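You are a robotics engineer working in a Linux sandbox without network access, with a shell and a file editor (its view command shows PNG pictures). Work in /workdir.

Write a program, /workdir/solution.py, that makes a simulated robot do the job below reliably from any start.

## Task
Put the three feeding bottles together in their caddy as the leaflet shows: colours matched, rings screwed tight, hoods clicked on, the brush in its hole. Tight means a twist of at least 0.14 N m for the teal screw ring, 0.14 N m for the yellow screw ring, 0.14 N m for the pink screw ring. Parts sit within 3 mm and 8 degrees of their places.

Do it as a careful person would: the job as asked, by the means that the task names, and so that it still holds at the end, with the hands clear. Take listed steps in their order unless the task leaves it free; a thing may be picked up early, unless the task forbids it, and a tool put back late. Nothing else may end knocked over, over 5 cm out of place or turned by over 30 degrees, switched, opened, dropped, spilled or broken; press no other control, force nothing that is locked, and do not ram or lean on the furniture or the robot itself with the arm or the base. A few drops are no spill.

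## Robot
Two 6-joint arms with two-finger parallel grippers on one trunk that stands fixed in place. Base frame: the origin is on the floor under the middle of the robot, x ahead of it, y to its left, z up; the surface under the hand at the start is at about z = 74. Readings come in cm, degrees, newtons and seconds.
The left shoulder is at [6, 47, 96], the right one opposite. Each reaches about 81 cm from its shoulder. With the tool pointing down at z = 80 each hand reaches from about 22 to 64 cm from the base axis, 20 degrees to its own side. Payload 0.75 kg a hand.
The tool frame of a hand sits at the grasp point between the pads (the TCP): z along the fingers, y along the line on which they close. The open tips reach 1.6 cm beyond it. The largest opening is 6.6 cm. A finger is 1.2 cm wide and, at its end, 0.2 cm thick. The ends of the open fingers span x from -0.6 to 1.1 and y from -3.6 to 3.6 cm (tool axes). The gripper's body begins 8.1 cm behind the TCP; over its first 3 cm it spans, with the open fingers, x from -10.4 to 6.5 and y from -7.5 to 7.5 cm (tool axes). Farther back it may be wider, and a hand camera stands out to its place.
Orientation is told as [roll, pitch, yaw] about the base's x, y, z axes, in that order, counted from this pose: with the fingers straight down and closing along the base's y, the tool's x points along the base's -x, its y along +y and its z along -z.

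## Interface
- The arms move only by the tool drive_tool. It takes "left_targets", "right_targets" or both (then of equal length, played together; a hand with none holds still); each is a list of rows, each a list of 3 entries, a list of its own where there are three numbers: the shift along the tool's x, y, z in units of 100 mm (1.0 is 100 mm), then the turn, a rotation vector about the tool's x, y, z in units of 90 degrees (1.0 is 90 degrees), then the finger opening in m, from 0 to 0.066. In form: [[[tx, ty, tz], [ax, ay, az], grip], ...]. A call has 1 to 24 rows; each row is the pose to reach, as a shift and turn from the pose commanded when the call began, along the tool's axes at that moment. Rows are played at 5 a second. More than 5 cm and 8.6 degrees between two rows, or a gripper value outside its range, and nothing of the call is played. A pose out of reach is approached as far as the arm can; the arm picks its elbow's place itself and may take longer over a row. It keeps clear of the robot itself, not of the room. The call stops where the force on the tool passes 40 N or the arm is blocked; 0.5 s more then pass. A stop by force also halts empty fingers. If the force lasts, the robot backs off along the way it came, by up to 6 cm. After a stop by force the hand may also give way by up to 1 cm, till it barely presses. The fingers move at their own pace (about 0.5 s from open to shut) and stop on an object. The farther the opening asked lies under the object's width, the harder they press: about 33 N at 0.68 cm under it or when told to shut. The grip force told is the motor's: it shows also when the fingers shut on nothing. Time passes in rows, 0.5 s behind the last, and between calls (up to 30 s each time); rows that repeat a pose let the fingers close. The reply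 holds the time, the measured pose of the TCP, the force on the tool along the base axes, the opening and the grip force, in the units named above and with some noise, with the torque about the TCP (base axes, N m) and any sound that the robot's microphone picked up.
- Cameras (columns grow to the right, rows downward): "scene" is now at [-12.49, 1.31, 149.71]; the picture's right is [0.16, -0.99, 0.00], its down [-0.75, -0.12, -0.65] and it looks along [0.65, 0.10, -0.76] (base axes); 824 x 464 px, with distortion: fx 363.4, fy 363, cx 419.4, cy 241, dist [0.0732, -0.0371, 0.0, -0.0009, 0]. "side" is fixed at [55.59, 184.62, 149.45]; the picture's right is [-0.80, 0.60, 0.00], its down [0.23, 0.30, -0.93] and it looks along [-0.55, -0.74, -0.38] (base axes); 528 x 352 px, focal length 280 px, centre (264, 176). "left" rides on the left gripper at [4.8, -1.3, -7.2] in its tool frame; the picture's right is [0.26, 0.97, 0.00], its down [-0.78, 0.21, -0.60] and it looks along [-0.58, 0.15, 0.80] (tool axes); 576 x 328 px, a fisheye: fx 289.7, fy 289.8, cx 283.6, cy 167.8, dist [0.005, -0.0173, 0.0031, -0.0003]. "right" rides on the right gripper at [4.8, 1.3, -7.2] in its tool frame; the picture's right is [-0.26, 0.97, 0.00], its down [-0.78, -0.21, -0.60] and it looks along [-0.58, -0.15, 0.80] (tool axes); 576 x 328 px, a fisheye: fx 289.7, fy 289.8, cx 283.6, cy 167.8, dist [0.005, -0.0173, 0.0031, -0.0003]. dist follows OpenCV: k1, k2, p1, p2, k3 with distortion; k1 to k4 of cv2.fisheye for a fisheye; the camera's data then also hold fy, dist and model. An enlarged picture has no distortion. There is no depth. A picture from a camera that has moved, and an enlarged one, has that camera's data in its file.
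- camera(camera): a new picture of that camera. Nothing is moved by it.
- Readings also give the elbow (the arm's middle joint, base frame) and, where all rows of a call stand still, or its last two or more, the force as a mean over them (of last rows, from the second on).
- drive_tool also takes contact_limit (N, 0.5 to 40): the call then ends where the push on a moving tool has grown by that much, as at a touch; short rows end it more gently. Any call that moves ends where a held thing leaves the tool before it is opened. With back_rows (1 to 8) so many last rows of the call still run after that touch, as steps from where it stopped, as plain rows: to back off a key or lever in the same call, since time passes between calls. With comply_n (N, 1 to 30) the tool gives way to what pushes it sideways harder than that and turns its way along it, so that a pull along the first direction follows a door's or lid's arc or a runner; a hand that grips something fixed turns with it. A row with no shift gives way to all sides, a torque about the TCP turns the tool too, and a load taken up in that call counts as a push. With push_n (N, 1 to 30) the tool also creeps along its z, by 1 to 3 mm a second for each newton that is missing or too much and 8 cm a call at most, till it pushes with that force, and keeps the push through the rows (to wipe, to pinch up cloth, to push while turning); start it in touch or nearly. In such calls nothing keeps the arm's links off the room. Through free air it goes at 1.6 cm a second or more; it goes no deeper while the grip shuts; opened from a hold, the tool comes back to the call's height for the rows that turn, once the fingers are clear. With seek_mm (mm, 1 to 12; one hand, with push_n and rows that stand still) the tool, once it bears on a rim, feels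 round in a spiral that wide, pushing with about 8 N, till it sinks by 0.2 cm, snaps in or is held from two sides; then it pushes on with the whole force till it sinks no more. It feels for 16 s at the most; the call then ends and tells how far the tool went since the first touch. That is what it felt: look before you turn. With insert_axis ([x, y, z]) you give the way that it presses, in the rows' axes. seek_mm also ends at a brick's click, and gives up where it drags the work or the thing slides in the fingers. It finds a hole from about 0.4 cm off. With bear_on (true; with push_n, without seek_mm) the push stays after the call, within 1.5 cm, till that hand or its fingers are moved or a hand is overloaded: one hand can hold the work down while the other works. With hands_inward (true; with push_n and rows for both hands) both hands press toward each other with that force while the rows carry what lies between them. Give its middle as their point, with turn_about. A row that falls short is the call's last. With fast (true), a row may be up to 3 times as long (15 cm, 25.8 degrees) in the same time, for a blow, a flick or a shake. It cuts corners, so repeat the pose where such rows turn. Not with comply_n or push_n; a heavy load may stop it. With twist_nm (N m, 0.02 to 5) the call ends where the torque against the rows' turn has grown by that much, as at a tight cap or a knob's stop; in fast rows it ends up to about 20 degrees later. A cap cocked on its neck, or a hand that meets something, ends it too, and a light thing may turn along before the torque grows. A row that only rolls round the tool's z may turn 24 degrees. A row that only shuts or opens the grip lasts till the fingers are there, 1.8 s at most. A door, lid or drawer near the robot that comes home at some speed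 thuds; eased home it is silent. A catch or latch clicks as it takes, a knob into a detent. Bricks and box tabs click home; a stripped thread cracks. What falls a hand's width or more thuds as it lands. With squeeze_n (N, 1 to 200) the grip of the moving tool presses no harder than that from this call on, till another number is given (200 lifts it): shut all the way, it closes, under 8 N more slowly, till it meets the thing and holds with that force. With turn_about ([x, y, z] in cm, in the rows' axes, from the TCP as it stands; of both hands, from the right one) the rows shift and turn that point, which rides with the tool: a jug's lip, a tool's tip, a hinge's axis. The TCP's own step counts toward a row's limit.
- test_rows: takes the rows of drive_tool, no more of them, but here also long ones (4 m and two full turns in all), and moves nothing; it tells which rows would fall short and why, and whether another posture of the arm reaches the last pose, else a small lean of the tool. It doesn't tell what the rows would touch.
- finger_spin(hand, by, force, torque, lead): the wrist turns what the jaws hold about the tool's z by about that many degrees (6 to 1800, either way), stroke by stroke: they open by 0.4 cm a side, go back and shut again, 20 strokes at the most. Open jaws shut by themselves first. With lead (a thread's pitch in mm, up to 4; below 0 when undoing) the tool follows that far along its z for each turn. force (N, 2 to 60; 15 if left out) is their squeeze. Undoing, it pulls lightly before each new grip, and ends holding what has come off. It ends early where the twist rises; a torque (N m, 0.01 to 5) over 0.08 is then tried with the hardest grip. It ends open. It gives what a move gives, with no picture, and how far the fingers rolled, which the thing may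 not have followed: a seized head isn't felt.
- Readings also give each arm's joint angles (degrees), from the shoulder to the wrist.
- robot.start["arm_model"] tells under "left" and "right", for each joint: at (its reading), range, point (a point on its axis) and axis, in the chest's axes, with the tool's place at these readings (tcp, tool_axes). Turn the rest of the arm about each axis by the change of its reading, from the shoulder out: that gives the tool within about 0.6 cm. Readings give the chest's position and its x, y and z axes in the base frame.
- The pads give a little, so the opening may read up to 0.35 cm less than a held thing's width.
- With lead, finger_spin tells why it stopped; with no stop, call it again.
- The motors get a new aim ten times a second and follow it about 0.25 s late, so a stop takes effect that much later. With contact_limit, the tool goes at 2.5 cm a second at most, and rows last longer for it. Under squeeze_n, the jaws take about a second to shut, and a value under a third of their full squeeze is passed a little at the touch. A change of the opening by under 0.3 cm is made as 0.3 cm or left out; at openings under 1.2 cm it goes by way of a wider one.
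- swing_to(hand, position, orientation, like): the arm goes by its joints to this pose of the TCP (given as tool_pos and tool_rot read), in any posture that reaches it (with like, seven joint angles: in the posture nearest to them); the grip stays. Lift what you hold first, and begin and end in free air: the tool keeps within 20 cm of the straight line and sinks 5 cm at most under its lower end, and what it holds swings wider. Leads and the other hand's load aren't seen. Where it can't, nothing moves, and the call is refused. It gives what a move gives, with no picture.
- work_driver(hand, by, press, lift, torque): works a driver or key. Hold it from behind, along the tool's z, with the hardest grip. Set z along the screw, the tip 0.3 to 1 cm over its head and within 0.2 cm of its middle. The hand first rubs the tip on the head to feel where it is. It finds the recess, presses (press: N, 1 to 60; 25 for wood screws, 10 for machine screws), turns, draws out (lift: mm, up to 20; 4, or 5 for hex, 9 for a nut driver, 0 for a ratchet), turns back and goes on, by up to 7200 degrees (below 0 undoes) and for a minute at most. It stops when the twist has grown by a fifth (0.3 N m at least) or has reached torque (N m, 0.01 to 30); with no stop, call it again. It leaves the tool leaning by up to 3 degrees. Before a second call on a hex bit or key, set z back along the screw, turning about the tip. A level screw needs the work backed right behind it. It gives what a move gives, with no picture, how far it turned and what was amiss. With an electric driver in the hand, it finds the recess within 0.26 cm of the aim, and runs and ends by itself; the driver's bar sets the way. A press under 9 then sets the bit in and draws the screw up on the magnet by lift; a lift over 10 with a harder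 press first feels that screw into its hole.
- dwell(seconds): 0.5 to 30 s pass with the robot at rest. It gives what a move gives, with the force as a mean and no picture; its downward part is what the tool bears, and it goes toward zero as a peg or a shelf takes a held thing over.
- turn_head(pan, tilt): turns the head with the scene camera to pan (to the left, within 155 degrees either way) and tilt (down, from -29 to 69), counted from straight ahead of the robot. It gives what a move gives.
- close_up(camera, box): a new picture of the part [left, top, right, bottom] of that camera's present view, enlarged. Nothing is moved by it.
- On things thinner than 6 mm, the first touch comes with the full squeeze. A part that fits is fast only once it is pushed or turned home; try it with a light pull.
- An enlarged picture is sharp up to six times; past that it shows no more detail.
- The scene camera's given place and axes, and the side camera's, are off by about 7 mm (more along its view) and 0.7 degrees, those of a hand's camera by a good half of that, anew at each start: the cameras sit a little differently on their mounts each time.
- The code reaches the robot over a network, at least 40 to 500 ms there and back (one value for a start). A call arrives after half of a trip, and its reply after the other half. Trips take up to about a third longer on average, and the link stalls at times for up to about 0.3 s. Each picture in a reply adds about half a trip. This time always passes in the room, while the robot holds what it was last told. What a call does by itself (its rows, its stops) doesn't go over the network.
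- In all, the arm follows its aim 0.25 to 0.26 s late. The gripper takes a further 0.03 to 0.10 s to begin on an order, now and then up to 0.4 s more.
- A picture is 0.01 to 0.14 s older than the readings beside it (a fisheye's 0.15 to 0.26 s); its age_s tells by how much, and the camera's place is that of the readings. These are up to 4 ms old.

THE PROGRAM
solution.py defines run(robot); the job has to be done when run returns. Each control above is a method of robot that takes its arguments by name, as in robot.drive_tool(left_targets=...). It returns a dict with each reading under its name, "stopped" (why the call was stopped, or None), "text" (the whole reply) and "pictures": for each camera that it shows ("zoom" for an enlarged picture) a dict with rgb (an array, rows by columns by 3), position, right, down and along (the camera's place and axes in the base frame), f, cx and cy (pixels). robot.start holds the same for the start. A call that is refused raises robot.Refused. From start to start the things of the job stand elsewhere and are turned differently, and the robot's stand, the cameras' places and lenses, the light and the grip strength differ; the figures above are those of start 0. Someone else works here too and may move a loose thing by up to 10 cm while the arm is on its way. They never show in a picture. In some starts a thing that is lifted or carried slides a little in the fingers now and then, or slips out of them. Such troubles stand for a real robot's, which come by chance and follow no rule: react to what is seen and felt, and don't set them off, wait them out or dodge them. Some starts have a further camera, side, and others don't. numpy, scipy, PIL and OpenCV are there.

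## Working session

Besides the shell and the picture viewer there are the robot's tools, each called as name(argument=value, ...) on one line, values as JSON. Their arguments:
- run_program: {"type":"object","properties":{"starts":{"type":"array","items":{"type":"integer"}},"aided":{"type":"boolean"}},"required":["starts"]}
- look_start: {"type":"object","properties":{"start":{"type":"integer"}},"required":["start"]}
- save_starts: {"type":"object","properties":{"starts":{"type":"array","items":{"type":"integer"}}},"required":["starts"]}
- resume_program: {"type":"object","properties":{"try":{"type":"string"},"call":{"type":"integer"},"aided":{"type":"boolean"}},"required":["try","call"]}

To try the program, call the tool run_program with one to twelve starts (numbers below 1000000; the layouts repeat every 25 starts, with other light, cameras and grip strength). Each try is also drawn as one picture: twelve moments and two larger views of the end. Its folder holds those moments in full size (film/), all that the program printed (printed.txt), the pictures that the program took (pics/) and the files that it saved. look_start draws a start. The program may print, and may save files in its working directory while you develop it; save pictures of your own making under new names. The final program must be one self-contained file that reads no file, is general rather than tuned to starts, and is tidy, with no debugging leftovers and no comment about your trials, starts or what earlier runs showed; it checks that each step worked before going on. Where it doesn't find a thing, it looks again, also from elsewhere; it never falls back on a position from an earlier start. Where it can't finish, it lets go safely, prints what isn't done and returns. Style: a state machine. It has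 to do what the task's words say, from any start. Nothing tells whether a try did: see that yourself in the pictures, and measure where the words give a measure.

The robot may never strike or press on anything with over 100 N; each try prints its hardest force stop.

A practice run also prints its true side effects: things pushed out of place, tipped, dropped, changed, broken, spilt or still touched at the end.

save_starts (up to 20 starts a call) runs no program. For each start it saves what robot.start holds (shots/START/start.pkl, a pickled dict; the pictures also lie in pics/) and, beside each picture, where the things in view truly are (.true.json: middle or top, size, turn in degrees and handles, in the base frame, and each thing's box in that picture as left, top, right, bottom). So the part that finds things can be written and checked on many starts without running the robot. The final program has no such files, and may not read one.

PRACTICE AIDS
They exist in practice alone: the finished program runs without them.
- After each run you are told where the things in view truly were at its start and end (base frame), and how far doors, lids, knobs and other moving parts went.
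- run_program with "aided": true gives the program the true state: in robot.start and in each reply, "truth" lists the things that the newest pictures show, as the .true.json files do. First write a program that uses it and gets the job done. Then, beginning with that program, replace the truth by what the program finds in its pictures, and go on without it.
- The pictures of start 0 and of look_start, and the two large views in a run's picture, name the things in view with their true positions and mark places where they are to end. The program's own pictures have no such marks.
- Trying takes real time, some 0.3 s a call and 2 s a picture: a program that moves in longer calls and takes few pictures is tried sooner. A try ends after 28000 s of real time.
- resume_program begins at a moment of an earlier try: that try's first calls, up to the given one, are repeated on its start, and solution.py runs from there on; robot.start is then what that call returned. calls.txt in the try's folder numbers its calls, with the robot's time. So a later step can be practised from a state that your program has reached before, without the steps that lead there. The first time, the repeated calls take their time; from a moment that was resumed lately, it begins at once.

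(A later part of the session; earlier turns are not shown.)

```bash
cd /workdir; cat src/g_job.py
```

```text
# ---------------------------------------------------------------- the job

WORK_TOP = 74.0
CADDY_TOP = WORK_TOP - MAT_LOW[2]
# For each kind of part: the height of its seat over the caddy's top; how far over the seat it is clear of
# everything, first meets its guide, is aimed at last and may be left; the squeeze that it is held with.
Fitting = collections.namedtuple("Fitting", "height rise entry aim play squeeze")
FITTINGS = {"bottle": Fitting(-2.3, 4.5, 2.3, -0.2, 0.7, 25), "vent": Fitting(2.3, 7.5, 0.9, 0.0, 0.6, 14),
            "teat": Fitting(8.8, 3.3, 1.1, 0.0, 0.6, 200), "ring": Fitting(7.95, 6.0, 1.2, -0.3, 0.4, 20),
            "hood": Fitting(9.45, 5.0, 0.8, -0.3, 0.35, 200), "brush": Fitting(-2.3, 4.5, 2.3, -0.2, 0.7, 200)}
# Offsets (along the camera's view, across it) at which a part that does not go in is tried again.
PECKS = [(0.05, 0), (0.15, 0.12), (0.15, -0.12), (-0.08, 0.12), (-0.08, -0.12), (0.05, 0), (0.3, 0), (0.05, 0.28),
         (0.05, -0.28), (-0.24, 0)]
TEAT_PINCH = 0.24
THREAD_PITCH, THREAD_TURNS = 0.3, 2
TIGHT, TWIST_MARGIN = 0.14, 0.07  # N m
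MOST_SETBACKS, MOST_SURVEYS, MOST_MOVES = 30, 8, 70


def in_short_order(arm, tools):
    """Numbers of the tool poses, each time going on to the nearest."""
    q, at, left, order = arm.joints_for(tools)[0], arm.q, list(range(len(tools))), []
    while left:
        order.append(left.pop(int(np.argmin(norm(q[left] - at)))))
        at = q[order[-1]]
    return order


def levelled(caddy):
    """A measured pose of the caddy, stood level on the mat."""
    return pose(about(2, math.degrees(math.atan2(caddy[1, 0], caddy[0, 0]))), [*caddy[:2, 3], CADDY_TOP])


class Job:
    """The state machine. Each state is a method that gives the next state; a setback leads to recover."""

    def __init__(self, robot):
        self.robot = robot
        self.arms = [Arm(robot, name) for name in HANDS]
        self.scene = Scene(pose(position=[53, 0, CADDY_TOP]))
        self.planner = Planner(self.scene, self.arms)
        self.sightings = []
        self.colours = None
        self.stage = "bottle"
        self.surveys = self.setbacks = self.moves = self.idle = 0
        self.shunned = collections.defaultdict(list)
        self.part = self.arm = self.hold = self.origin = self.place = self.hole = None
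        self.held = None
        self.setting_aside = self.reviewed = False
        self.views = []

    # -- moving

    def travel(self, arm, goal):
        for other in self.arms:
            if other is not arm:
                self.park(other)
        self.go(arm, goal)

    def bulk(self, arm):
        """Balls that fill a hand and what it holds, and the parts that these stand for."""
        balls = hand_balls(arm, max(arm.gap, arm.opening))
        if arm is not self.arm or self.held is None:
            return balls, []
        load = apply(self.held, SKINS[self.part.kind][::3])
        return np.vstack([balls, np.c_[load, np.full(len(load), 0.3)]]), [self.part]

    def go(self, arm, goal):
        path, at = [], arm.q
        for corner in self.planner.route(arm, goal, *self.bulk(arm)):
            path += list(arm.joint_path(at, corner))
            at = corner
        self.drive(arm, path)

    def drive(self, arm, path, **options):
        stopped = arm.follow(path, **options)
        if stopped:
            if "left the tool" in stopped:
                self.drop()
            raise Setback(f"the {arm.name} arm was stopped: {stopped}")

    def park(self, arm):
        rest = pose(pointing(0, 0), [28, 47 * arm.side, 112])
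        if arm.aim is None:
            arm.swing(rest)
        elif gap_between(arm.tool, rest)[0] > 5:
            self.go(arm, rest)

    def slide(self, goal, pace=1.0):
        """Move the working hand along a straight line."""
        self.drive(self.arm, self.arm.line(goal, pace))

    def drop(self):
        """The hand no longer holds the part; it was last known where the hand now is."""
        if self.held is not None:
            self.part.pose, self.held, self.setting_aside = self.arm.tool @ self.held, None, False

    def let_go(self):
        """Open the working hand and draw it back along its fingers, or else upward."""
        arm = self.arm
        self.drop()
        arm.grip(self.planner.widest(arm, arm.tool, self.part, min(max(self.hold.opening, arm.gap + 1), FULL_OPENING)),
                 squeeze_n=200)
        goals = [backed(arm.tool, STANDOFF), shifted(backed(arm.tool, 3), 4 * UP), shifted(arm.tool, 4 * UP)]
        for goal in goals:
            if arm.ease(goal) > -0.3:
                return self.slide(goal)

    def line_up(self, goal):
        """Come down to a pose, and again if the hand lands beside it; gives the offset to aim at from there on."""
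        arm, offset = self.arm, np.zeros(3)
        for _ in range(3):
            start = shifted(goal, offset + 1.8 * UP)
            self.drive(arm, [*arm.line(start), *arm.line(shifted(goal, offset), 0.4, start)])
            miss = (goal - arm.tool)[:3, 3]
            note("line up", miss, -miss[2], gap_between(goal, arm.tool)[1])  # dev
            offset[2] = np.clip(offset[2] + miss[2], -0.8, 0.5)
            if norm(miss[:2]) < 0.08:
                break
            offset[:2] += 0.8 * miss[:2]
        return offset

    def peck(self, tool, fitting):
        """Lower the held part on to its guide and, if it enters, home; false where it is held up."""
        arm, height = self.arm, fitting.entry + 0.4
        aimed = shifted(tool, self.line_up(shifted(tool, height * UP)))
        for goal, play in [(fitting.entry - 0.8, 0.4)] * (fitting.entry > 1) + [(fitting.aim, fitting.play)]:
            self.drive(arm, arm.line(shifted(aimed, goal * UP), 0.3, shifted(aimed, height * UP)))
            height, lag = goal, arm.tool[2, 3] - tool[2, 3] - max(goal, 0)
            note(f"peck {goal:.1f} miss 0 lag {lag:.2f}", arm.tool[:3, 3] - tool[:3, 3], arm.reply[arm.name + "_contact_force"])  # dev
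            if lag > play:
                return False
        return True

    def push(self, most):
        """Press straight down, harder and harder, till something snaps home."""
        arm, q = self.arm, self.arm.q
        for force in np.arange(6, most + 1, 4):
            self.drive(arm, [q] * 2, press=force)
            note("push", force, arm.tool[:3, 3] - arm.tool_at(q)[:3, 3], arm.reply[arm.name + "_contact_force"], arm.heard)  # dev
            if "snap" in arm.heard:
                break
        self.drive(arm, [q] * 7, press=np.linspace(force, 0, 7))
        return "snap" in arm.heard

    def stroke(self, tools, force, limit=None):
        """Grip the ring, turn it while pressing its bottle into the caddy, and go back.

        Gives how far it went and the twist at the end; that is infinite where it has grown by the limit."""
        arm, path = self.arm, self.arm.joints_for(tools)[0]
        arm.settle(tools[0], 0.1, 3)
        if abs(arm.grip(0, squeeze_n=200) - self.hold.width) > 0.5:
            raise Setback(f"the fingers missed the {self.part}")
        self.drive(arm, [path[0]] * 4, press=np.linspace(force / 4, force, 4))
        stopped = arm.follow(path[1:], press=force, **({"twist_nm": limit} if limit else {}))
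        steps, twist = int(np.argmin(norm(path - arm.q))), arm.reply[arm.name + "_torque"][2]
        note("stroke", force, "turned", self.part.turned, "T", twist, "from", 0, "steps", steps, stopped, "F", arm.reply[arm.name + "_contact_force"], "off", arm.tool[:3, 3] - tools[steps][:3, 3], arm.heard)  # dev
        if not stopped:
            self.drive(arm, [path[-1]] * 3, press=np.linspace(0.7 * force, 4, 3))
        elif "twist" not in stopped and "torque" not in stopped:
            raise Setback(f"the {arm.name} arm was stopped: {stopped}")
        arm.grip(self.hold.opening)
        self.drive(arm, path[steps::-1])
        return steps * STROKE_STEP, np.inf if stopped else twist

    # -- looking

    def look(self, arm, points, margin=6):
        arm.note(self.robot.dwell(seconds=0.5))
        return photograph(arm, points, margin)

    def sight(self, arm, margin=12):
        """Look at the caddy and calibrate on it; false if it was not found."""
        view = self.look(arm, apply(self.scene.caddy, CADDY_CORNERS), margin)
        found = sight_caddy(view, CADDY_TOP)
        if found is None:
            return False
        camera, info, self.colours = found
        if not any(sighting.arm is arm for sighting in self.sightings):
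            arm.white = white_of(view, camera)
        caddy = self.scene.caddy if self.sightings else view.camera @ inverse(camera)
        self.sightings.append(Sighting(arm, view.q, camera, info))
        self.scene.anchor(calibrate(self.arms, self.sightings, levelled(caddy)))
        return True

    def learn(self, arm, count=13):
        """Calibrate an arm on the caddy, from postures that differ as much as they can."""
        tools = self.planner.viewpoints(arm, self.scene.spot(-1, -2, 0), (28, 33, 40), hand_balls(arm, arm.gap),
                                        (-135, -90, -45, 0, 45, 90, 135, 180))[0]
        tools = tools[angle(tools[:, :3, 2], -UP) < 55]
        q = arm.joints_for(tools)[0] / [15, 12, 25, 35, 25, 90]
        chosen = [int(np.argmin(norm(q - q.mean(0))))]
        while len(chosen) < count:
            chosen.append(int(np.argmax(norm(q[:, None] - q[chosen]).min(1))))
        for k in in_short_order(arm, tools[chosen]):
            self.travel(arm, tools[chosen[k]])
            self.sight(arm)

    def side_view(self, tool):
        """A tool pose that shows the part clearly, from another side than the hand at that pose does."""
        arm, part = self.arm, self.part
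        tools, eyes = self.planner.viewpoints(arm, part.middle, (19, 25), hand_balls(arm, arm.gap),
                                              (self.hold.roll - 30, self.hold.roll + 30))
        if not len(tools):
            return None
        apart = angle(eyes - part.middle, (tool @ arm.camera_mount())[:3, 3] - part.middle)
        cost = abs(apart - 50) / 10 + norm(arm.joints_for(tools)[0] - arm.joints_for(tool)[0]) / 50
        order = np.argsort(cost)[:25]
        points = ball(part.middle, 1.5)
        cost = [cost[k] + 6 * self.scene.hidden(eyes[k], unit(points - eyes[k]), norm(points - eyes[k]) - 1.5,
                                                [part, "mat"]).mean() for k in order]
        return tools[order[np.argmin(cost)]]

    def follow_part(self):
        """Sharpen the part's pose with one more view; it may turn out to lie the other way round."""
        part, scene = self.part, self.scene
        self.views.append(self.look(self.arm, ball(part.middle, PAINTED[part.kind].radius + 2.5)))
        masks = [scene.unexplained(view, part.paint, [part]) for view in self.views]
        place = part.pose
        for _ in range(4):
            last, (place, share) = place, refined(part.kind, place, self.views, masks, (1, 1, 0.3, 6, 6, 6))
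            if angle(place[:3, 2], last[:3, 2]) < 4:
                break
        if len(self.views) == 1 and (part.kind in ("ring", "hood") or part.kind == "brush" and place[2, 2] < 0.7):
            other, rival = refined(part.kind, turned_over(part.kind, part.pose), self.views, masks, (1, 1, 0.3, 6, 6, 6))
            note("other way up", f"{rival:.2f} against {share:.2f}")  # dev
            place = other if rival > share + 0.15 else place
        cover, sight = scene.agreement(part.kind, place, self.views[-1:], masks[-1:], [part])
        note("follow", part, place[:3, 3], place[:3, 2], f"moved {middle_of(part.kind, place) - part.middle} share {share:.2f} cover {cover:.2f} sight {sight:.2f}")  # dev
        if cover < 0.64 and sight > 0.15:
            raise Setback(f"the {part} is not where it was")
        part.pose = place

    def look_in_hand(self):
        """Measure how the part sits between the fingers; gives how far it has moved in them."""
        arm, part = self.arm, self.part
        part.pose = arm.tool @ self.held
        view = self.look(arm, ball(part.middle, PAINTED[part.kind].radius + 1))
        place, share = self.scene.in_hand(part, view)
        held = inverse(view.tool) @ place
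        note("in hand", held[:3, 3], held[:3, 2], f"moved {held[:3, 3] - self.held[:3, 3]} {angle(held[:3, 2], self.held[:3, 2]):.1f} share {share:.2f} gap {arm.gap}")  # dev
        line = np.outer([0, 2], BODIES[part.kind].centre)
        moved = norm(apply(held, line) - apply(self.held, line)).max()
        if share < 0.2 or arm.gap < 0.25 or (moved > 1.5 and arm.reply[arm.name + "_grasp_force"] < 0.4):
            self.drop()
            raise Setback(f"the {part} is not in the hand")
        if share < 0.4:
            raise Setback(f"the {part} sits askew in the hand")
        self.held, self.hold = held, copy.copy(self.hold)
        self.hold.tool = inverse(held)
        return moved

    def caddy_view(self, tool, target, shunned):
        """A tool pose much like one that shows much of the caddy round a target, and the edges that it shows."""
        arm, part, scene = self.arm, self.part, self.scene
        edges = apply(scene.caddy, CADDY_EDGES)
        near = norm(edges - target) < 13
        balls, without = self.bulk(arm)
        tools = self.planner.lookouts(arm, tool, balls, target, without)
        cost = norm(arm.joints_for(tools)[0] - arm.joints_for(tool)[0]) / 150
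        cost += np.maximum(tool[2, 3] - tools[:, 2, 3], 0) / 40
        for other in shunned:
            cost += norm(tools[:, :3, 3] - other[:3, 3]) < 6

        def shown(at, points):
            if self.held is not None:
                part.pose = at @ self.held
            return scene.in_sight(arm, at, arm.gap, points)

        order = np.argsort(cost)[:40]
        if not len(order):
            return tool, np.zeros(len(edges), bool)
        best = tools[min(order, key=lambda k: cost[k] - shown(tools[k], edges[near][::3]).mean())]
        return best, near & shown(best, edges)

    def check_caddy(self, tool, target):
        """See where the caddy stands now, with the working arm in nearly the posture that it will work in.

        Where the held part hides the caddy from there, its place at the last review stands."""
        arm, scene, tried = self.arm, self.scene, []
        for _ in range(2):
            lookout, shown = self.caddy_view(tool, target, tried)
            if shown.sum() < 55:
                return None
            tried.append(lookout)
            self.travel(arm, lookout)
            view = self.look(arm, np.vstack([apply(scene.caddy, CADDY_EDGES[shown]), ball(target, 1)]), 14)
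            fit = camera_by_caddy(view, inverse(scene.caddy) @ view.camera, shown, max(0.4 * shown.sum(), 35),
                                  np.array([2, 2, 0.1, 0.2, 0.2, 2]))
            note("caddy?", shown.sum(), fit and (view.camera @ inverse(fit[0]) @ inverse(scene.caddy) @ pose(position=target))[:3, 3] - target)  # dev
            if fit:
                return scene.move_caddy(levelled(view.camera @ inverse(fit[0])))
< truncated lines 295-346 >
...          break
            else:
                return self.finish
            self.learn(arm)
        return self.survey

    def survey(self):
        """Look over the whole work place, every part of it from two sides."""
        if self.surveys == MOST_SURVEYS:
            return self.finish
        self.surveys += 1
        views = []
        for arm in self.arms[::-1]:
            targets = [self.scene.spot(x, y * arm.side - 2) for x in (-13, 11) for y in (9, 9, 32, 32)]
            tools = np.array([self.planner.overview(arm, target, 44, (-1) ** k * (28 + 17 * self.surveys))
                              for k, target in enumerate(targets)])
            for k in in_short_order(arm, tools):
                self.travel(arm, tools[k])
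                views.append(self.look(arm, ball(targets[k], 21)))
        self.scene.boxes.pop("unseen", None)
        self.scene.find_leaflet(views)
        self.scene.observe(views)
        lost = any(part.pose is None for part in self.scene.parts)
        note("lost", [str(part) for part in self.scene.parts if part.pose is None])  # dev
        return self.survey if lost and self.surveys == 1 else self.choose

    def choose(self):
        """Take the next part in the leaflet's order, and plan its first move."""
        scene, planner = self.scene, self.planner
        todo = [part for part in scene.parts if not part.done]
        stage = todo[0].kind if todo else None
        if stage != self.stage:
            self.stage = stage
            return self.review
        if not todo or self.setbacks > MOST_SETBACKS or self.moves > MOST_MOVES:
            return self.finish
        due = [part for part in todo if part.kind == stage and part.pose is not None]
        for part in due:
            if part.seated:
                self.part = part
                return self.screw if stage == "ring" else self.press
        if stage == "bottle":
            seats = [self.seat("bottle", hole) for hole in range(3)]
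            behind = [part for part in todo if part.pose is not None and scene.local(part.middle)[0] > 0]
            walled = [part for part in behind if planner.walled_in(part, seats)]
            due = [part for part in walled if part not in due] + sorted(due, key=lambda part: part not in walled)
        for part in due:
            hole = self.hole_for(part)
            seat = self.seat(part.kind, hole)
            move = planner.first_move(part, seat, FITTINGS[part.kind].rise, self.shunned[part], part.kind != stage)
            if move:
                self.part, (self.arm, self.hold, self.place) = part, move
                self.hole = hole if self.place is seat else None
                self.moves, self.idle = self.moves + 1, 0
                note("move", part, self.arm.name, self.hold.slant, self.hold.roll, self.hold.width, "hole", self.hole, self.place[:3, 3])  # dev
                return self.inspect
        self.idle += 1
        if due and self.idle == 1:
            self.part = due[0]
            return self.search
        return self.survey if self.idle < 4 else self.finish

    def inspect(self):
        """Look at the part from the side, and then from where the fingers will come."""
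        arm, part, planned = self.arm, self.part, self.part.pose
        self.views = []
        tool = self.planner.grasp(arm, self.hold, part, part.pose)
        aside = self.side_view(backed(tool, STANDOFF))
        if aside is not None:
            self.travel(arm, aside)
            self.follow_part()
            if angle(part.pose[:3, 2], planned[:3, 2]) > 45:
                return self.choose
        tool = self.planner.grasp(arm, self.hold, part, part.pose, near=tool)
        arm.opening = self.planner.widest(arm, tool, part, self.hold.opening)
        self.travel(arm, backed(tool, STANDOFF))
        self.follow_part()
        return self.take

    def take(self):
        """Bring the fingers round the part, shut them and lift.

        They come to a vent's cap too narrow to catch on its flange, and pinch a soft teat only a little."""
        arm, part, hold = self.arm, self.part, self.hold
        self.slide(backed(self.planner.grasp(arm, hold, part, part.pose, near=arm.tool), 3.2))
        self.follow_part()
        self.shunned[part].append((arm, hold))
        tool, self.origin = self.planner.grasp(arm, hold, part, part.pose, near=arm.tool), part.pose
        if hold.width == VENT_CAP:
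            arm.grip(hold.opening)
        arm.settle(backed(tool, 3.0), 0.12, 2)
        self.slide(tool, 0.6)
        arm.settle(tool, 0.12, 2)
        gap = arm.grip(hold.width - TEAT_PINCH if part.kind == "teat" else 0, squeeze_n=FITTINGS[part.kind].squeeze)
        note(f"gripped {gap} of {hold.width}", arm.tool[:3, 3] - tool[:3, 3])  # dev
        if not 0.25 < gap < 2 * BODIES[part.kind].width + 0.5:
            raise Setback(f"the fingers missed the {part}")
        held = inverse(arm.tool) @ part.pose
        self.held = pose(aligning(held[:3, 2], held[:3, 2] * [1, 0, 1]) @ held[:3, :3], held[:3, 3] * [1, 0, 1])
        self.slide(shifted(arm.tool, LIFT * UP))
        self.look_in_hand()
        self.shunned[part].pop()
        return self.carry

    def carry(self):
        """Bring the part over its place, and again if it has slid in the fingers meanwhile."""
        arm, part, rise, near = self.arm, self.part, LIFT, None
        if self.hole is not None:
            rise = FITTINGS[part.kind].rise
            near = shifted(self.planner.grasp(arm, self.hold, part, self.place, rise), rise * UP)
            self.check_caddy(near, np.r_[self.place[:2, 3], CADDY_TOP])
            self.place = self.seat(part.kind, self.hole)
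        for _ in range(3):
            near = shifted(self.planner.grasp(arm, self.hold, part, self.place, rise, near), rise * UP)
            self.travel(arm, near)
            if self.look_in_hand() < 0.5:
                break
        return self.set_down if self.hole is None else self.insert

    def set_down(self):
        """Put the part down in the open and let go."""
        self.slide(shifted(self.planner.grasp(self.arm, self.hold, self.part, self.place, 0, self.arm.tool), -0.1 * UP), 0.5)
        self.let_go()
        self.views = []
        self.follow_part()
        return self.choose

    def insert(self):
        """Lower the part into its seat; where it does not enter, lift it, look again and try a little aside."""
        arm, part, fitting = self.arm, self.part, FITTINGS[self.part.kind]
        arm.heard = ""
        for along, across in PECKS:
            tool = self.planner.grasp(arm, self.hold, part, self.place, 0, near=arm.tool)
            ahead = unit((self.place[:3, 3] - (tool @ arm.camera_mount())[:3, 3]) * [1, 1, 0])
            if self.peck(shifted(tool, along * ahead + across * np.cross(UP, ahead)), fitting):
                part.fast = part.kind == "hood" and self.push(26)
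                return self.release
            self.slide(shifted(tool, (fitting.entry + 3) * UP), 0.7)
            self.look_in_hand()
        raise Setback(f"the {part} does not go into its place")

    def release(self):
        """Let go, and check that the part sits where it should."""
        part, hole, self.hole = self.part, self.hole, None
        self.let_go()
        part.pose, self.views = self.place, []
        for aside in (False, True):
            if aside:
                tool = self.side_view(self.arm.tool)
                if tool is None:
                    break
                self.travel(self.arm, tool)
            self.views.append(self.look(self.arm, ball(part.middle, PAINTED[part.kind].radius + 2.5)))
            if self.in_place(part, self.views) or part.fast:
                part.seated, part.hole, part.turned, part.pushes = True, hole, 0, 0
                self.reviewed = False
                return self.choose
        raise Setback(f"the {part} does not sit in its place")

    def screw(self):
        """Turn the ring, stroke by stroke, till it has run down and has twice borne more than the full twist."""
        ring, whole = self.part, 360 * THREAD_TURNS

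        def seated():
            return shifted(self.seat("ring", ring.hole), -THREAD_PITCH * min(ring.turned, whole) / 360 * UP)

        def turn_on(force, limit=None):
            steps = max(int((whole + 30 - ring.turned) / STROKE_STEP), 6)
            turned, twist = self.stroke(ring.pose @ tools[:steps + 1], force, limit)
            ring.turned += max(turned, 15)
            ring.pose = seated()
            return twist

        ring.pose = seated()
        arm, self.hold, tools = self.planner.stroke(ring)
        self.arm, arm.opening, tools = arm, self.hold.opening, inverse(ring.pose) @ tools
        note("screw", arm.name, self.hold.slant, self.hold.roll, len(tools))  # dev
        self.check_caddy(backed(ring.pose @ tools[0], STANDOFF), np.r_[ring.pose[:2, 3], CADDY_TOP])
        self.travel(arm, backed(ring.pose @ tools[0], STANDOFF))
        self.slide(ring.pose @ tools[0])
        loose, twists = [], []
        while ring.turned + STROKE_STEP * len(tools) < whole - 100:
            loose.append(turn_on(11))
        while ring.turned < whole - 30:
            turn_on(21, TIGHT + TWIST_MARGIN)
        for margin in TWIST_MARGIN * np.clip(np.linspace(1.2, -0.6, 10), 0, 1):
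            twists.append(turn_on(26, TIGHT + TWIST_MARGIN) - np.median(loose or [0.08]))
            if sum(twist > TIGHT + margin for twist in twists) > 1:
                break
        else:
            raise Setback(f"the {ring} does not come tight")
        self.let_go()
        note("screwed", np.round(twists, 2))  # dev
        if self.in_place(ring, [self.look(arm, ball(ring.middle, 5))], 1.4) is False:
            self.stage = None
            raise Setback(f"the {ring} does not sit straight")
        ring.fast = True
        return self.choose

    def press(self):
        """Click a hood on that has not clicked under the grip: push on its top with the shut fingers."""
        hood = self.part
        self.arm, self.hold = self.planner.best_hold(hood, PUSHING_HOLDS)
        tool = self.planner.grasp(self.arm, self.hold, hood, hood.pose)
        self.arm.heard = ""
        self.arm.grip(0, squeeze_n=200)
        self.travel(self.arm, shifted(tool, LIFT * UP))
        self.slide(shifted(tool, 0.5 * UP))
        self.arm.settle(shifted(tool, 0.4 * UP), 0.15, 3)
        self.slide(shifted(tool, -0.2 * UP), 0.3)
        snapped = self.push(34)
        self.slide(shifted(tool, LIFT * UP))
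        note("pressed", snapped)  # dev
        hood.fast, hood.pushes = snapped, hood.pushes + 1
        if not snapped and hood.pushes > 1:
            hood.seated = False
            raise Setback(f"the {hood} does not click on")
        return self.choose

    def review(self):
        """Look at the caddy from both sides: where it stands, and whether all that was put in still sits."""
        scene, views, caddies = self.scene, [], []
        for arm in sorted(self.arms, key=lambda arm: arm is not self.arm):
            self.travel(arm, self.planner.overview(arm, scene.spot(-1, -2, 5), 33, 0, 1.0))
            views.append(self.look(arm, apply(scene.caddy, np.vstack([CADDY_CORNERS, DOTS + [4, 0, 15]])), 12))
            found = sight_caddy(views[-1], CADDY_TOP)
            if found:
                caddies.append(levelled(views[-1].camera @ inverse(found[0])))
        note("caddy", [(inverse(scene.caddy) @ caddy)[[0, 1, 1], [3, 3, 0]] * [1, 1, 57] for caddy in caddies])  # dev
        self.reviewed = bool(caddies)
        if caddies:
            scene.move_caddy(levelled(np.mean(caddies, 0)))
        for part in [part for hole in range(3) for part in self.uppermost(hole)] + scene.parts[-1:]:
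            if part.seated and self.in_place(part, views, 1.4) is False and not part.fast:
                part.seated, self.part = False, part
                raise Setback(f"the {part} has come out of its place")
        return self.choose

    def recover(self):
        """After a setback: put aside what is still held, else see whether it fell into its seat, else look round."""
        if self.setbacks > MOST_SETBACKS + 3 or self.colours is None:
            return self.finish
        if self.arm is None:
            return self.survey
        self.arm.note(self.robot.dwell(seconds=1.0))
        if self.held is not None and not self.setting_aside:
            return self.set_aside
        if self.over_seat():
            return self.release
        self.let_go()
        return self.search

    def set_aside(self):
        """Put the held part down in the open, to take it afresh."""
        arm, part = self.arm, self.part
        self.setting_aside, part.pose = True, arm.tool @ self.held
        if self.over_seat():
            self.slide(shifted(arm.tool, max(self.place[2, 3] + FITTINGS[part.kind].rise - part.pose[2, 3], 0) * UP))
        self.place, self.hole = self.planner.resting_place(arm, self.hold, part, self.origin), None
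        self.travel(arm, shifted(self.planner.grasp(arm, self.hold, part, self.place), LIFT * UP))
        return self.set_down

    def search(self):
        """Look round the place where the part was last known, from two sides."""
        scene, part = self.scene, self.part
        if part.seated or part.pose is None:
            return self.review
        spot = np.r_[part.middle[:2], scene.mat + 2]
        arm = min(self.arms, key=lambda arm: norm(spot - arm.shoulder) - 10 * (arm is self.arm))
        scene.boxes["unseen"] = (pose(position=spot), np.array([-13, -13, -3]), np.array([13, 13, 10]))
        views = []
        for swing in (-40, 40):
            self.travel(arm, self.planner.overview(arm, spot, 38, swing))
            views.append(self.look(arm, ball(spot, 18)))
        del scene.boxes["unseen"]
        seen = scene.observe(views, part)
        note("search", part, part in seen, part.pose is not None and part.middle, "lost", [str(part) for part in self.scene.parts if part.pose is None])  # dev
        if part not in seen:
            part.pose = None
        self.stage = None if norm(scene.local(spot)[:1]) < 12 else self.stage
        return self.choose if part in seen else self.survey

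    def finish(self):
        """Clear the hands and tell what is not done."""
        for arm in self.arms:
            with contextlib.suppress(Setback, self.robot.Refused):
                self.park(arm)
        left = [str(part) for part in self.scene.parts if not part.done]
        print("Not done: " + ", ".join(left) if left else "The three bottles and the brush are in the caddy.")

    def run(self):
        state = self.begin
        while state:
            try:
                state = state()
            except (Setback, self.robot.Refused) as setback:
                print(f"Setback: {setback}")
                self.setbacks += 1
                state = self.recover


def run(robot):
    Job(robot).run()
```

```bash
cd /workdir; cat src/a_geom.py src/b_arm.py
```

```text
import collections
import contextlib
import copy
import functools
import itertools
import math

import cv2
import numpy as np
from scipy.ndimage import map_coordinates
from scipy.spatial.transform import Rotation

# Lengths are in cm and angles in degrees. A pose is a 4 x 4 matrix in the base frame.
UP = np.array([0.0, 0.0, 1.0])
TOOL_DOWN = np.diag([-1.0, 1.0, -1.0])
HANDS = ("left", "right")


# ---------------------------------------------------------------- geometry

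def unit(v):
    v = np.asarray(v, float)
    return v / np.maximum(np.linalg.norm(v, axis=-1, keepdims=True), 1e-12)


def norm(v):
    return np.linalg.norm(v, axis=-1)


def angle(a, b):
    return np.degrees(np.arccos(np.clip(np.sum(unit(a) * unit(b), -1), -1, 1)))


def turn(vector):
    """Rotation matrix of a rotation vector."""
    return Rotation.from_rotvec(vector, degrees=True).as_matrix()


def turn_of(matrix):
    return Rotation.from_matrix(matrix).as_rotvec(degrees=True)


def about(axis, degrees):
    """Rotation matrices about coordinate axis 0, 1 or 2."""
    a = np.radians(degrees)
    i, j = (axis + 1) % 3, (axis + 2) % 3
    m = np.zeros(np.shape(a) + (3, 3))
    m[..., axis, axis] = 1
    m[..., i, i] = m[..., j, j] = np.cos(a)
    m[..., j, i] = np.sin(a)
    m[..., i, j] = -np.sin(a)
    return m


def aligning(a, b):
    """The least rotation that takes direction a to direction b."""
    axis = np.cross(a, b)
    if norm(axis) < 1e-9:
        axis = frame_on(a)[:, 0]
    return turn(unit(axis) * angle(a, b))


def frame_on(z):
    """Some rotation matrix whose third column is z."""
    z = unit(z)
    x = unit(np.cross([0, 1, 0] if abs(z[1]) < 0.9 else [1, 0, 0], z))
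    return np.c_[x, np.cross(z, x), z]


def pose(rotation=np.eye(3), position=(0, 0, 0)):
    rotation, position = np.asarray(rotation, float), np.asarray(position, float)
    m = np.zeros(np.broadcast_shapes(rotation.shape[:-2], position.shape[:-1]) + (4, 4))
    m[..., :3, :3], m[..., :3, 3], m[..., 3, 3] = rotation, position, 1
    return m


def inverse(m):
    back = np.swapaxes(m[..., :3, :3], -1, -2)
    return pose(back, -(back @ m[..., :3, 3:])[..., 0])


def apply(m, points):
    """Points (n x 3) moved by one pose or by a stack of poses."""
    return points @ np.swapaxes(m[..., :3, :3], -1, -2) + m[..., None, :3, 3]


def shifted(m, shift):
    out = m.copy()
    out[..., :3, 3] += shift
    return out


def backed(m, distance):
    """The tool pose drawn back along its own fingers."""
    return shifted(m, -distance * m[..., :3, 2])


def nudged(m, step):
    """The pose shifted by step[:3] and turned about its origin by step[3:]."""
    return pose(turn(step[3:]) @ m[:3, :3], m[:3, 3] + step[:3])


def between(a, b, shares):
    shares = np.asarray(shares, float)[:, None]
    spin = turn_of(b[:3, :3] @ a[:3, :3].T)
    return pose(turn(shares * spin) @ a[:3, :3], a[:3, 3] + shares * (b[:3, 3] - a[:3, 3]))


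def gap_between(a, b):
    """Distance and angle between two poses."""
    return norm(a[:3, 3] - b[:3, 3]), norm(turn_of(a[:3, :3].T @ b[:3, :3]))


def pointing(azimuth, tilt, roll=0.0):
    """Tool axes with the fingers tilted from straight down toward an azimuth."""
    return about(2, azimuth) @ about(1, -np.asarray(tilt)) @ TOOL_DOWN @ about(2, roll)


def gauss_newton(residuals, x, rounds, step=1e-3):
    """Least squares by numeric derivatives; gives the solution and its information matrix."""
    x = np.array(x, float)
    for _ in range(rounds):
        r = residuals(x)
        jac = np.array([residuals(x + step * e) - r for e in np.eye(len(x))]).T / step
        info = jac.T @ jac
        x -= np.linalg.solve(info + 1e-9 * np.eye(len(x)), jac.T @ r)
    return x, info


# ---------------------------------------------------------------- the arms

JOINTS = [0, 1, 3, 4, 5, 6]
FULL_OPENING = 6.6
# Calibration of an arm: joint offsets, shift and tilt of its foot, shift and turn of its camera.
CALIBRATION_SPREAD = np.array([1, 1, 1, 2.5, 2.5, 3] + [0.2] * 3 + [0.35] * 2 + [0.35] * 3 + [0.35] * 3)
JOINT_STIFFNESS = np.array([1.4, 4.6, 3.9, 0.95, 0.95, 0.17])  # N m a degree


class Setback(Exception):
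    """A step did not work; the state machine decides how to go on."""


class Arm:
    """One arm: its kinematics, its calibration and its moves, all in true poses."""

    def __init__(self, robot, name):
        self.robot, self.name = robot, name
        model = robot.start["arm_model"][name]
        point = np.array(model["point"])
        at = np.array(model["at"])[JOINTS]
        chest = np.round(robot.start["chest position"], 1)
        self.side = np.sign(point[1, 1])
        self.mirror = np.array([-self.side, 1, 1, -self.side, 1, -self.side])
        self.limits = np.array(model["range"])[JOINTS]
        self.shoulder = point[1] + chest
        self.upper = norm(point[3] - point[1])
        self.fore = norm(point[5] - point[3])
        self.hand = norm(model["tcp"] - point[5])
        out, _, up = (point[3] - point[1]) @ about(2, at[0] * self.mirror[0])
        self.bend = math.degrees(math.atan2(out, up)) - at[1]
        tool = self.forward(at)
        self.mount = inverse(tool) @ picture_pose(robot.start["pictures"][name])
        self.calibration = np.zeros(len(CALIBRATION_SPREAD))
        self.white = np.ones(3)
        self.opening = FULL_OPENING
        self.lead = np.zeros(6)
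        self.aim = None
        self.heard = ""
        self.note(robot.start)

    # -- kinematics of the readings

    def links(self, q):
        """Elbow, wrist and tool axes for joint angles."""
        a = np.asarray(q, float) * self.mirror
        waist = about(2, a[..., 0])
        elbow = self.shoulder + self.upper * (waist @ about(1, a[..., 1] + self.bend))[..., 2]
        forearm = waist @ about(1, a[..., 1] + a[..., 2])
        axes = forearm @ about(2, a[..., 3]) @ about(1, a[..., 4]) @ about(2, a[..., 5])
        return elbow, elbow + self.fore * forearm[..., 2], axes

    def forward(self, q):
        _, wrist, axes = self.links(q)
        return pose(axes, wrist + self.hand * axes[..., 2])

    def backward(self, tool):
        """Joint angles with the elbow up, and the reach that the wrist has to spare."""
        w = tool[..., :3, 3] - self.hand * tool[..., :3, 2] - self.shoulder
        far = norm(w)
        inner = np.arccos(np.clip((self.upper ** 2 + far ** 2 - self.fore ** 2)
                                  / (2 * self.upper * far), -1, 1))
        outer = np.arccos(np.clip((far ** 2 - self.upper ** 2 - self.fore ** 2)
                                  / (2 * self.upper * self.fore), -1, 1))
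        waist = np.degrees(np.arctan2(w[..., 1], w[..., 0]))
        lean = np.degrees(np.arctan2(norm(w[..., :2]), w[..., 2]) - inner) - self.bend
        elbow = np.degrees(outer) + self.bend
        m = np.swapaxes(about(2, waist) @ about(1, lean + elbow), -1, -2) @ tool[..., :3, :3]
        wrist = np.degrees([np.arctan2(m[..., 1, 2], m[..., 0, 2]),
                            np.arccos(np.clip(m[..., 2, 2], -1, 1)),
                            np.arctan2(m[..., 2, 1], -m[..., 2, 0])])
        return np.stack([waist, lean, elbow, *wrist], -1) * self.mirror, self.upper + self.fore - far

    # -- kinematics of the true poses

    def tool_at(self, q, calibration=None):
        c = self.calibration if calibration is None else calibration
        return self.foot(c) @ self.forward(q + c[:6])

    def foot(self, c):
        tilt = about(0, c[9]) @ about(1, c[10])
        return pose(tilt, self.shoulder + c[6:9] - tilt @ self.shoulder)

    def camera_mount(self, calibration=None):
        c = self.calibration if calibration is None else calibration
        return nudged(self.mount, c[11:])

    def joints_for(self, tool):
        q, spare = self.backward(inverse(self.foot(self.calibration)) @ tool)
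        return q - self.calibration[:6], spare

    def ease(self, tool):
        """Reach to spare at a pose; below zero where a joint is near its stop or the wrist is straight."""
        q, spare = self.joints_for(tool)
        room = (np.minimum(q - self.limits[:, 0], self.limits[:, 1] - q) - [5, 1, 24, 50, 5, 6]).min(-1)
        return np.minimum(spare - 0.6, np.minimum(room, q[..., 4] - 12) / 3)

    @property
    def tool(self):
        return self.tool_at(self.q)

    # -- readings

    def note(self, reply):
        """Take in a reply; the finer position reading sharpens the rounded joint angles."""
        q = np.array(reply[self.name + "_joint angles"], float)[JOINTS]
        places = self.forward(q + np.r_[np.zeros((1, 6)), 0.01 * np.eye(6)])[:, :3, 3]
        slope = (places[1:] - places[0]).T / 0.01
        miss = reply[self.name + "_tool_pos"] - places[0]
        self.q = q + slope.T @ np.linalg.solve(slope @ slope.T + 0.02 * np.eye(3), miss)
        self.gap = reply[self.name + "_finger_gap"]
        self.reply = reply
        self.heard += str(reply.get("heard", ""))

    # -- moves

    def slack(self, q):
        """How far each joint sags behind its aim, and half the width of its friction band."""
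        elbow, wrist, axes = self.links(q)
        load = (0.075 * norm((elbow - self.shoulder)[:2]) + 0.125 * norm((wrist - self.shoulder)[:2])
                + 0.7 * norm(axes[:2, 2]))
        return (np.array([0, 0.16 * load - 0.05, 0.55, 0, 0.05, 0]),
                np.array([0.15, 0.105 * load, 0.38, 0.15, 0.15, 0.18]))

    def wind_up(self, q, press):
        """How far the aims must lie beyond the joints for the tool to press straight down with a force."""
        heights = self.forward(q + np.r_[np.zeros((1, 6)), 0.01 * np.eye(6)])[:, 2, 3] / 100
        return -press * (heights[1:] - heights[0]) / math.radians(0.01) / JOINT_STIFFNESS

    def spaced(self, aims):
        """The aims, with more put in where a step is too long for one row."""
        tools, spaced = self.forward(np.vstack([self.aim, aims])), []
        for last, aim, a, b in zip([self.aim, *aims], aims, tools, tools[1:]):
            length, spin = gap_between(a, b)
            spaced += list(np.linspace(last, aim, int(max(length / 4.8, spin / 8.4)) + 2)[1:])
        return spaced

    def send(self, aims, **options):
        """Drive through joint aims; gives the reason if the robot stopped on the way."""
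        aims = self.spaced(aims)
        for first in range(0, len(aims), 24):
            chunk = np.asarray(aims[first:first + 24])
            steps = inverse(self.forward(self.aim)) @ self.forward(chunk)
            rows = [[(s[:3, 3] / 10).tolist(), (turn_of(s[:3, :3]) / 90).tolist(), self.opening / 100]
                    for s in steps]
            reply = self.robot.drive_tool(**{self.name + "_targets": rows}, **options)
            self.note(reply)
            self.aim = chunk[-1]
            stopped = reply["stopped"] or ("out of reach" in reply["text"] and "out of reach")
            if stopped:
                self.aim, self.lead = self.q, np.zeros(6)
                with contextlib.suppress(self.robot.Refused):
                    self.swing(self.tool)
                return stopped
        return None

    def follow(self, path, press=0.0, **options):
        """Drive along joint angles, leading each joint by its sag and friction, and pressing down by so many N."""
        aims, last = [], self.q
        for q, force in zip(path, np.broadcast_to(press, len(path))):
            sag, band = self.slack(q)
            moving = abs(q - last) > 0.03
            self.lead = np.where(moving, np.sign(q - last), self.lead)
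            last = np.where(moving, q, last)
            aims.append(q - sag + self.lead * band + self.wind_up(q, force))
        return self.send(aims, **options)

    def joint_path(self, start, goal, pace=1.0):
        """Joint angles from start to goal, spaced as rows, with a gentle start and end."""
        tools = self.forward(np.linspace(start, goal, 9))
        length, spin = np.max([gap_between(a, b) for a, b in zip(tools, tools[1:])], 0) * 8
        count = int(max(length / 3.0, spin / 5.5) / pace) + 1
        shares = np.r_[0.4, np.arange(1, count + 1) - 0.1, count + 0.45, count + 0.7] / (count + 0.7)
        return start + shares[:, None] * (goal - start)

    def line(self, goal, pace=1.0, start=None):
        """Joint angles along a straight line of the tool, pace cm a row."""
        start = self.tool if start is None else start
        length, spin = gap_between(start, goal)
        count = int(max(length / pace, spin / min(4 * pace, 5))) + 1
        return self.joints_for(between(start, goal, np.arange(1, count + 1) / count))[0]

    def settle(self, goal, within, tries):
        """Correct a few times, till the tool stands at the goal."""
        for _ in range(tries):
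            tool = self.tool
            miss = goal[:3, 3] - tool[:3, 3]
            skew = gap_between(tool, goal)[1]
            if norm(miss[:2]) < within and abs(miss[2]) < 0.15 and skew < 1.0:
                break
            want = self.joints_for(goal if skew > 0.7 else pose(tool[:3, :3], goal[:3, 3]))[0]
            sag, band = self.slack(want)
            way, lead = np.sign(want - self.q), self.aim + sag - self.q
            moving = abs(want - self.q) > np.array([0.025, 0.05, 0.05, 0.1, 0.1, 0.1])
            self.lead = np.where(moving, way, self.lead)
            aim = want - sag + way * np.clip(way * lead, 0.9 * band, 2.0 * band + 0.3)
            self.send([np.where(moving, aim, self.aim)])

    def swing(self, goal):
        """Go to a pose by the robot's own joint move, which also tells the aim afresh."""
        q = self.joints_for(goal)[0]
        aim = q - self.slack(q)[0]
        tool = self.forward(aim)
        angles = Rotation.from_matrix(tool[:3, :3] @ TOOL_DOWN).as_euler("xyz", degrees=True)
        self.note(self.robot.swing_to(hand=self.name, position=tool[:3, 3].tolist(),
                                      orientation=angles.tolist(), like=np.insert(aim, 2, 0).tolist()))
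        self.aim, self.lead = aim, np.zeros(6)

    def grip(self, opening, **options):
        """Set the fingers and wait for them."""
        self.opening = opening
        self.send([self.aim] * 4, **options)
        return self.gap
```

```bash
cd /workdir; sed -n 290,350p src/g_job.py; cat tmp/lg.py; grep -n "" runs/027_start90/calls.txt | sed -n 765,775p | cut -c1-400;  grep -n "" runs/027_start90/calls.txt | sed -n 903,916p | cut -c1-400
```

```text
            fit = camera_by_caddy(view, inverse(scene.caddy) @ view.camera, shown, max(0.4 * shown.sum(), 35),
                                  np.array([2, 2, 0.1, 0.2, 0.2, 2]))
            note("caddy?", shown.sum(), fit and (view.camera @ inverse(fit[0]) @ inverse(scene.caddy) @ pose(position=target))[:3, 3] - target)  # dev
            if fit:
                return scene.move_caddy(levelled(view.camera @ inverse(fit[0])))
        if not self.reviewed:
            self.stage = None
            raise Setback("the caddy is not where it was")
        return None

    def in_place(self, part, views, slack=1.0):
        """Whether the views show a part sitting straight at its pose; None where they do not show it."""
        masks = [self.scene.unexplained(view, part.paint, [part]) for view in views]
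        place, share = self.scene.tracked(part, part.pose, views, (0.3, 0.3, 0.3, 4, 4, 4))
        cover, sight = self.scene.agreement(part.kind, place, views, masks, [part])
        off = middle_of(part.kind, place) - part.middle
        across = max(norm(np.cross(off, unit(part.middle - view.eye))) for view in views)
        note("in place?", part, off, f"across {across:.2f} tilt {angle(place[:3, 2], UP):.1f} share {share:.2f} cover {cover:.2f} sight {sight:.2f}")  # dev
        straight = across < 0.38 * slack and angle(place[:3, 2], UP) < 6 * slack
        return None if sight < 0.2 else bool(straight and cover > 0.5 and share > 0.27 / slack ** 2)

    # -- seats

    def seat(self, kind, hole):
        along = BRUSH_HOLE_Y if kind == "brush" else DOTS[hole, 1]
        return self.scene.caddy @ pose(position=[0, along, FITTINGS[kind].height])

    def hole_for(self, part):
        """The hole of a part's colour, or else the nearest one that lacks such a part."""
        if part.paint in COLOURS:
            return self.colours.index(part.paint)
        taken = [other.hole for other in self.scene.parts if other.kind == part.kind and other.seated]
        return min(set(range(3)) - set(taken), key=lambda hole: abs(DOTS[hole, 1] - self.scene.local(part.middle)[1]))

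    def over_seat(self):
        """Whether the part in work was last known straight over the seat that it is meant for."""
        return self.hole is not None and self.part.pose is not None and norm((self.part.pose - self.place)[:2, 3]) < 3

    def uppermost(self, hole):
        return [part for part in self.scene.parts if part.seated and part.hole == hole and part.kind != "brush"][-1:]

    # -- states

    def begin(self):
        for arm in self.arms:
            self.park(arm)
        return self.find_caddy

    def find_caddy(self):
        """Find the caddy with each hand's camera, and calibrate that arm on it."""
        for arm in self.arms:
            for distance, azimuth, tilt in itertools.product((42, 36, 48), (40, 25, 55), (25, 15)):
                tool = looking_at(arm, self.scene.caddy[:3, 3], distance, -azimuth * arm.side, tilt, 30 * arm.side)
                if arm.ease(tool) > 0:
                    self.travel(arm, tool)
                    if self.sight(arm, 60):
                        break
            else:
                return self.finish
            self.learn(arm)
        return self.survey
from ld import *
import re,os,zlib,io
_dev=open('/workdir/src/x_dev.py').read()
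exec(_dev[_dev.index('class Pk'):_dev.index('View.__getstate__')])
class Tap: pass
class Log:
    def __init__(s,run,st):
        s.dir=sorted(glob.glob(f'/workdir/runs/{int(run):03d}_start{st}')+glob.glob(f'/workdir/runs/{int(run):03d}_start{st}_*'))[0];s.d=pickle.load(open(s.dir+'/log.pkl','rb'));s.st=st
        s.robot=Rb();s.robot.start=s.d['start'];s.calls={c[0]:c for c in s.d['log']}
        s.files=dict(zip(list(s.d['views'])[::-1],sorted(glob.glob(s.dir+'/pics/*_zoom.png'),key=lambda f:-int(os.path.basename(f).split('_')[0]))))
    def job(s,n=None,name=None):
        global TAP;TAP=s.robot
        sn=[x for x in s.d['snaps'] if (n is None or x[0]<=n) and (name is None or x[2]==name)][-1]
        return Uk(io.BytesIO(zlib.decompress(sn[3]))).load()
    def view(s,n,job,own=False):
        e=s.d['views'][n];v=View.__new__(View);v.arm=job.arms[HANDS.index(e['hand'])];v.lens=e['lens'];v.q=e['q'];v.gap=e['gap'];v.outlines={};v.tints={};v.number=n
        v.rgb=cv2.imread(s.files[n])[:,:,::-1].copy()
        if own: v.arm.calibration=e['cal']
        v.update();return v
    def views(s,a,b,job): return [s.view(n,job) for n in s.d['views'] if a<n<=b]
    def span(s,name,k=0):
        S=s.d['snaps'];i=[i for i,x in enumerate(S) if x[2]==name][k];return S[i][0],S[i+1][0]
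def brief(sc,T,tol=.6,atol=8):
    b=[t for k,c,t in T if k=='brush'][0]['centre'];off=sc.caddy[:3,3]-[b[0]+15,b[1]+14.8,78];out=[]
    for p in sc.parts:
        if p.pose is None: out.append(f'{p}: LOST');continue
        t=min([t for k,cc,t in T if k==p.kind and cc==p.paint],key=lambda t:norm(t['centre']-cen(p)))
        e=cen(p)-t['centre']-off;a=angle(p.pose[:3,2],UP)
        if norm(e)>tol or abs(a-t['tilt'])>atol: out.append(f"{p}: {e.round(1)} {a:.0f}/{t['tilt']}")
    return f'off {off[:2]} '+'; '.join(out)
def things(r,kind=None,paint=None):
    return [t for t in r.get('truth',[]) if t['name'].split()[-1] in ('bottle','tube','teat','ring','hood','brush') and (kind is None or kind_of(t['name'])[0]==kind) and (paint is None or kind_of(t['name'])[1]==paint)]
def nearest(r,kind,paint,p):
    T=things(r,kind,paint); return min(T,key=lambda t:norm(t['centre']-p)) if T else None
def offset(L):
    j=L.job(name='choose');b=[t for c in L.d['log'][:150] for t in things(c[3],'brush')][0]['centre']
    return np.array([b[0]+15,b[1]+14.8,78])-j.scene.frame[:3,3]
def noted(L,key):
    for line in L.d['notes']:
        w=line.split('] ',1)[1]
        if w.startswith(key): yield int(line[1:].split()[0]),w
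765:765 1353.7 s dwell
766:766 1353.8 s close_up
767:767 1355.4 s drive_tool
768:768 1356.6 s dwell
769:769 1356.7 s close_up
770:770 1358.7 s dwell
771:771 1360.1 s drive_tool
772:772 1362.3 s drive_tool
773:773 1367.4 s drive_tool
774:774 1368.5 s dwell
775:775 1368.6 s close_up
903:903 1598.3 s drive_tool
904:904 1601.4 s drive_tool
905:905 1602.6 s drive_tool
906:906 1604.2 s drive_tool
907:907 1606.3 s drive_tool
908:908 1607.2 s drive_tool
909:909 1608.9 s drive_tool
910:910 1610.7 s drive_tool
911:911 1611.5 s swing_to
912:912 1613.2 s dwell
913:913 1614.8 s drive_tool
914:914 1617.1 s drive_tool
915:915 1620.5 s drive_tool
916:916 1621.7 s dwell
```

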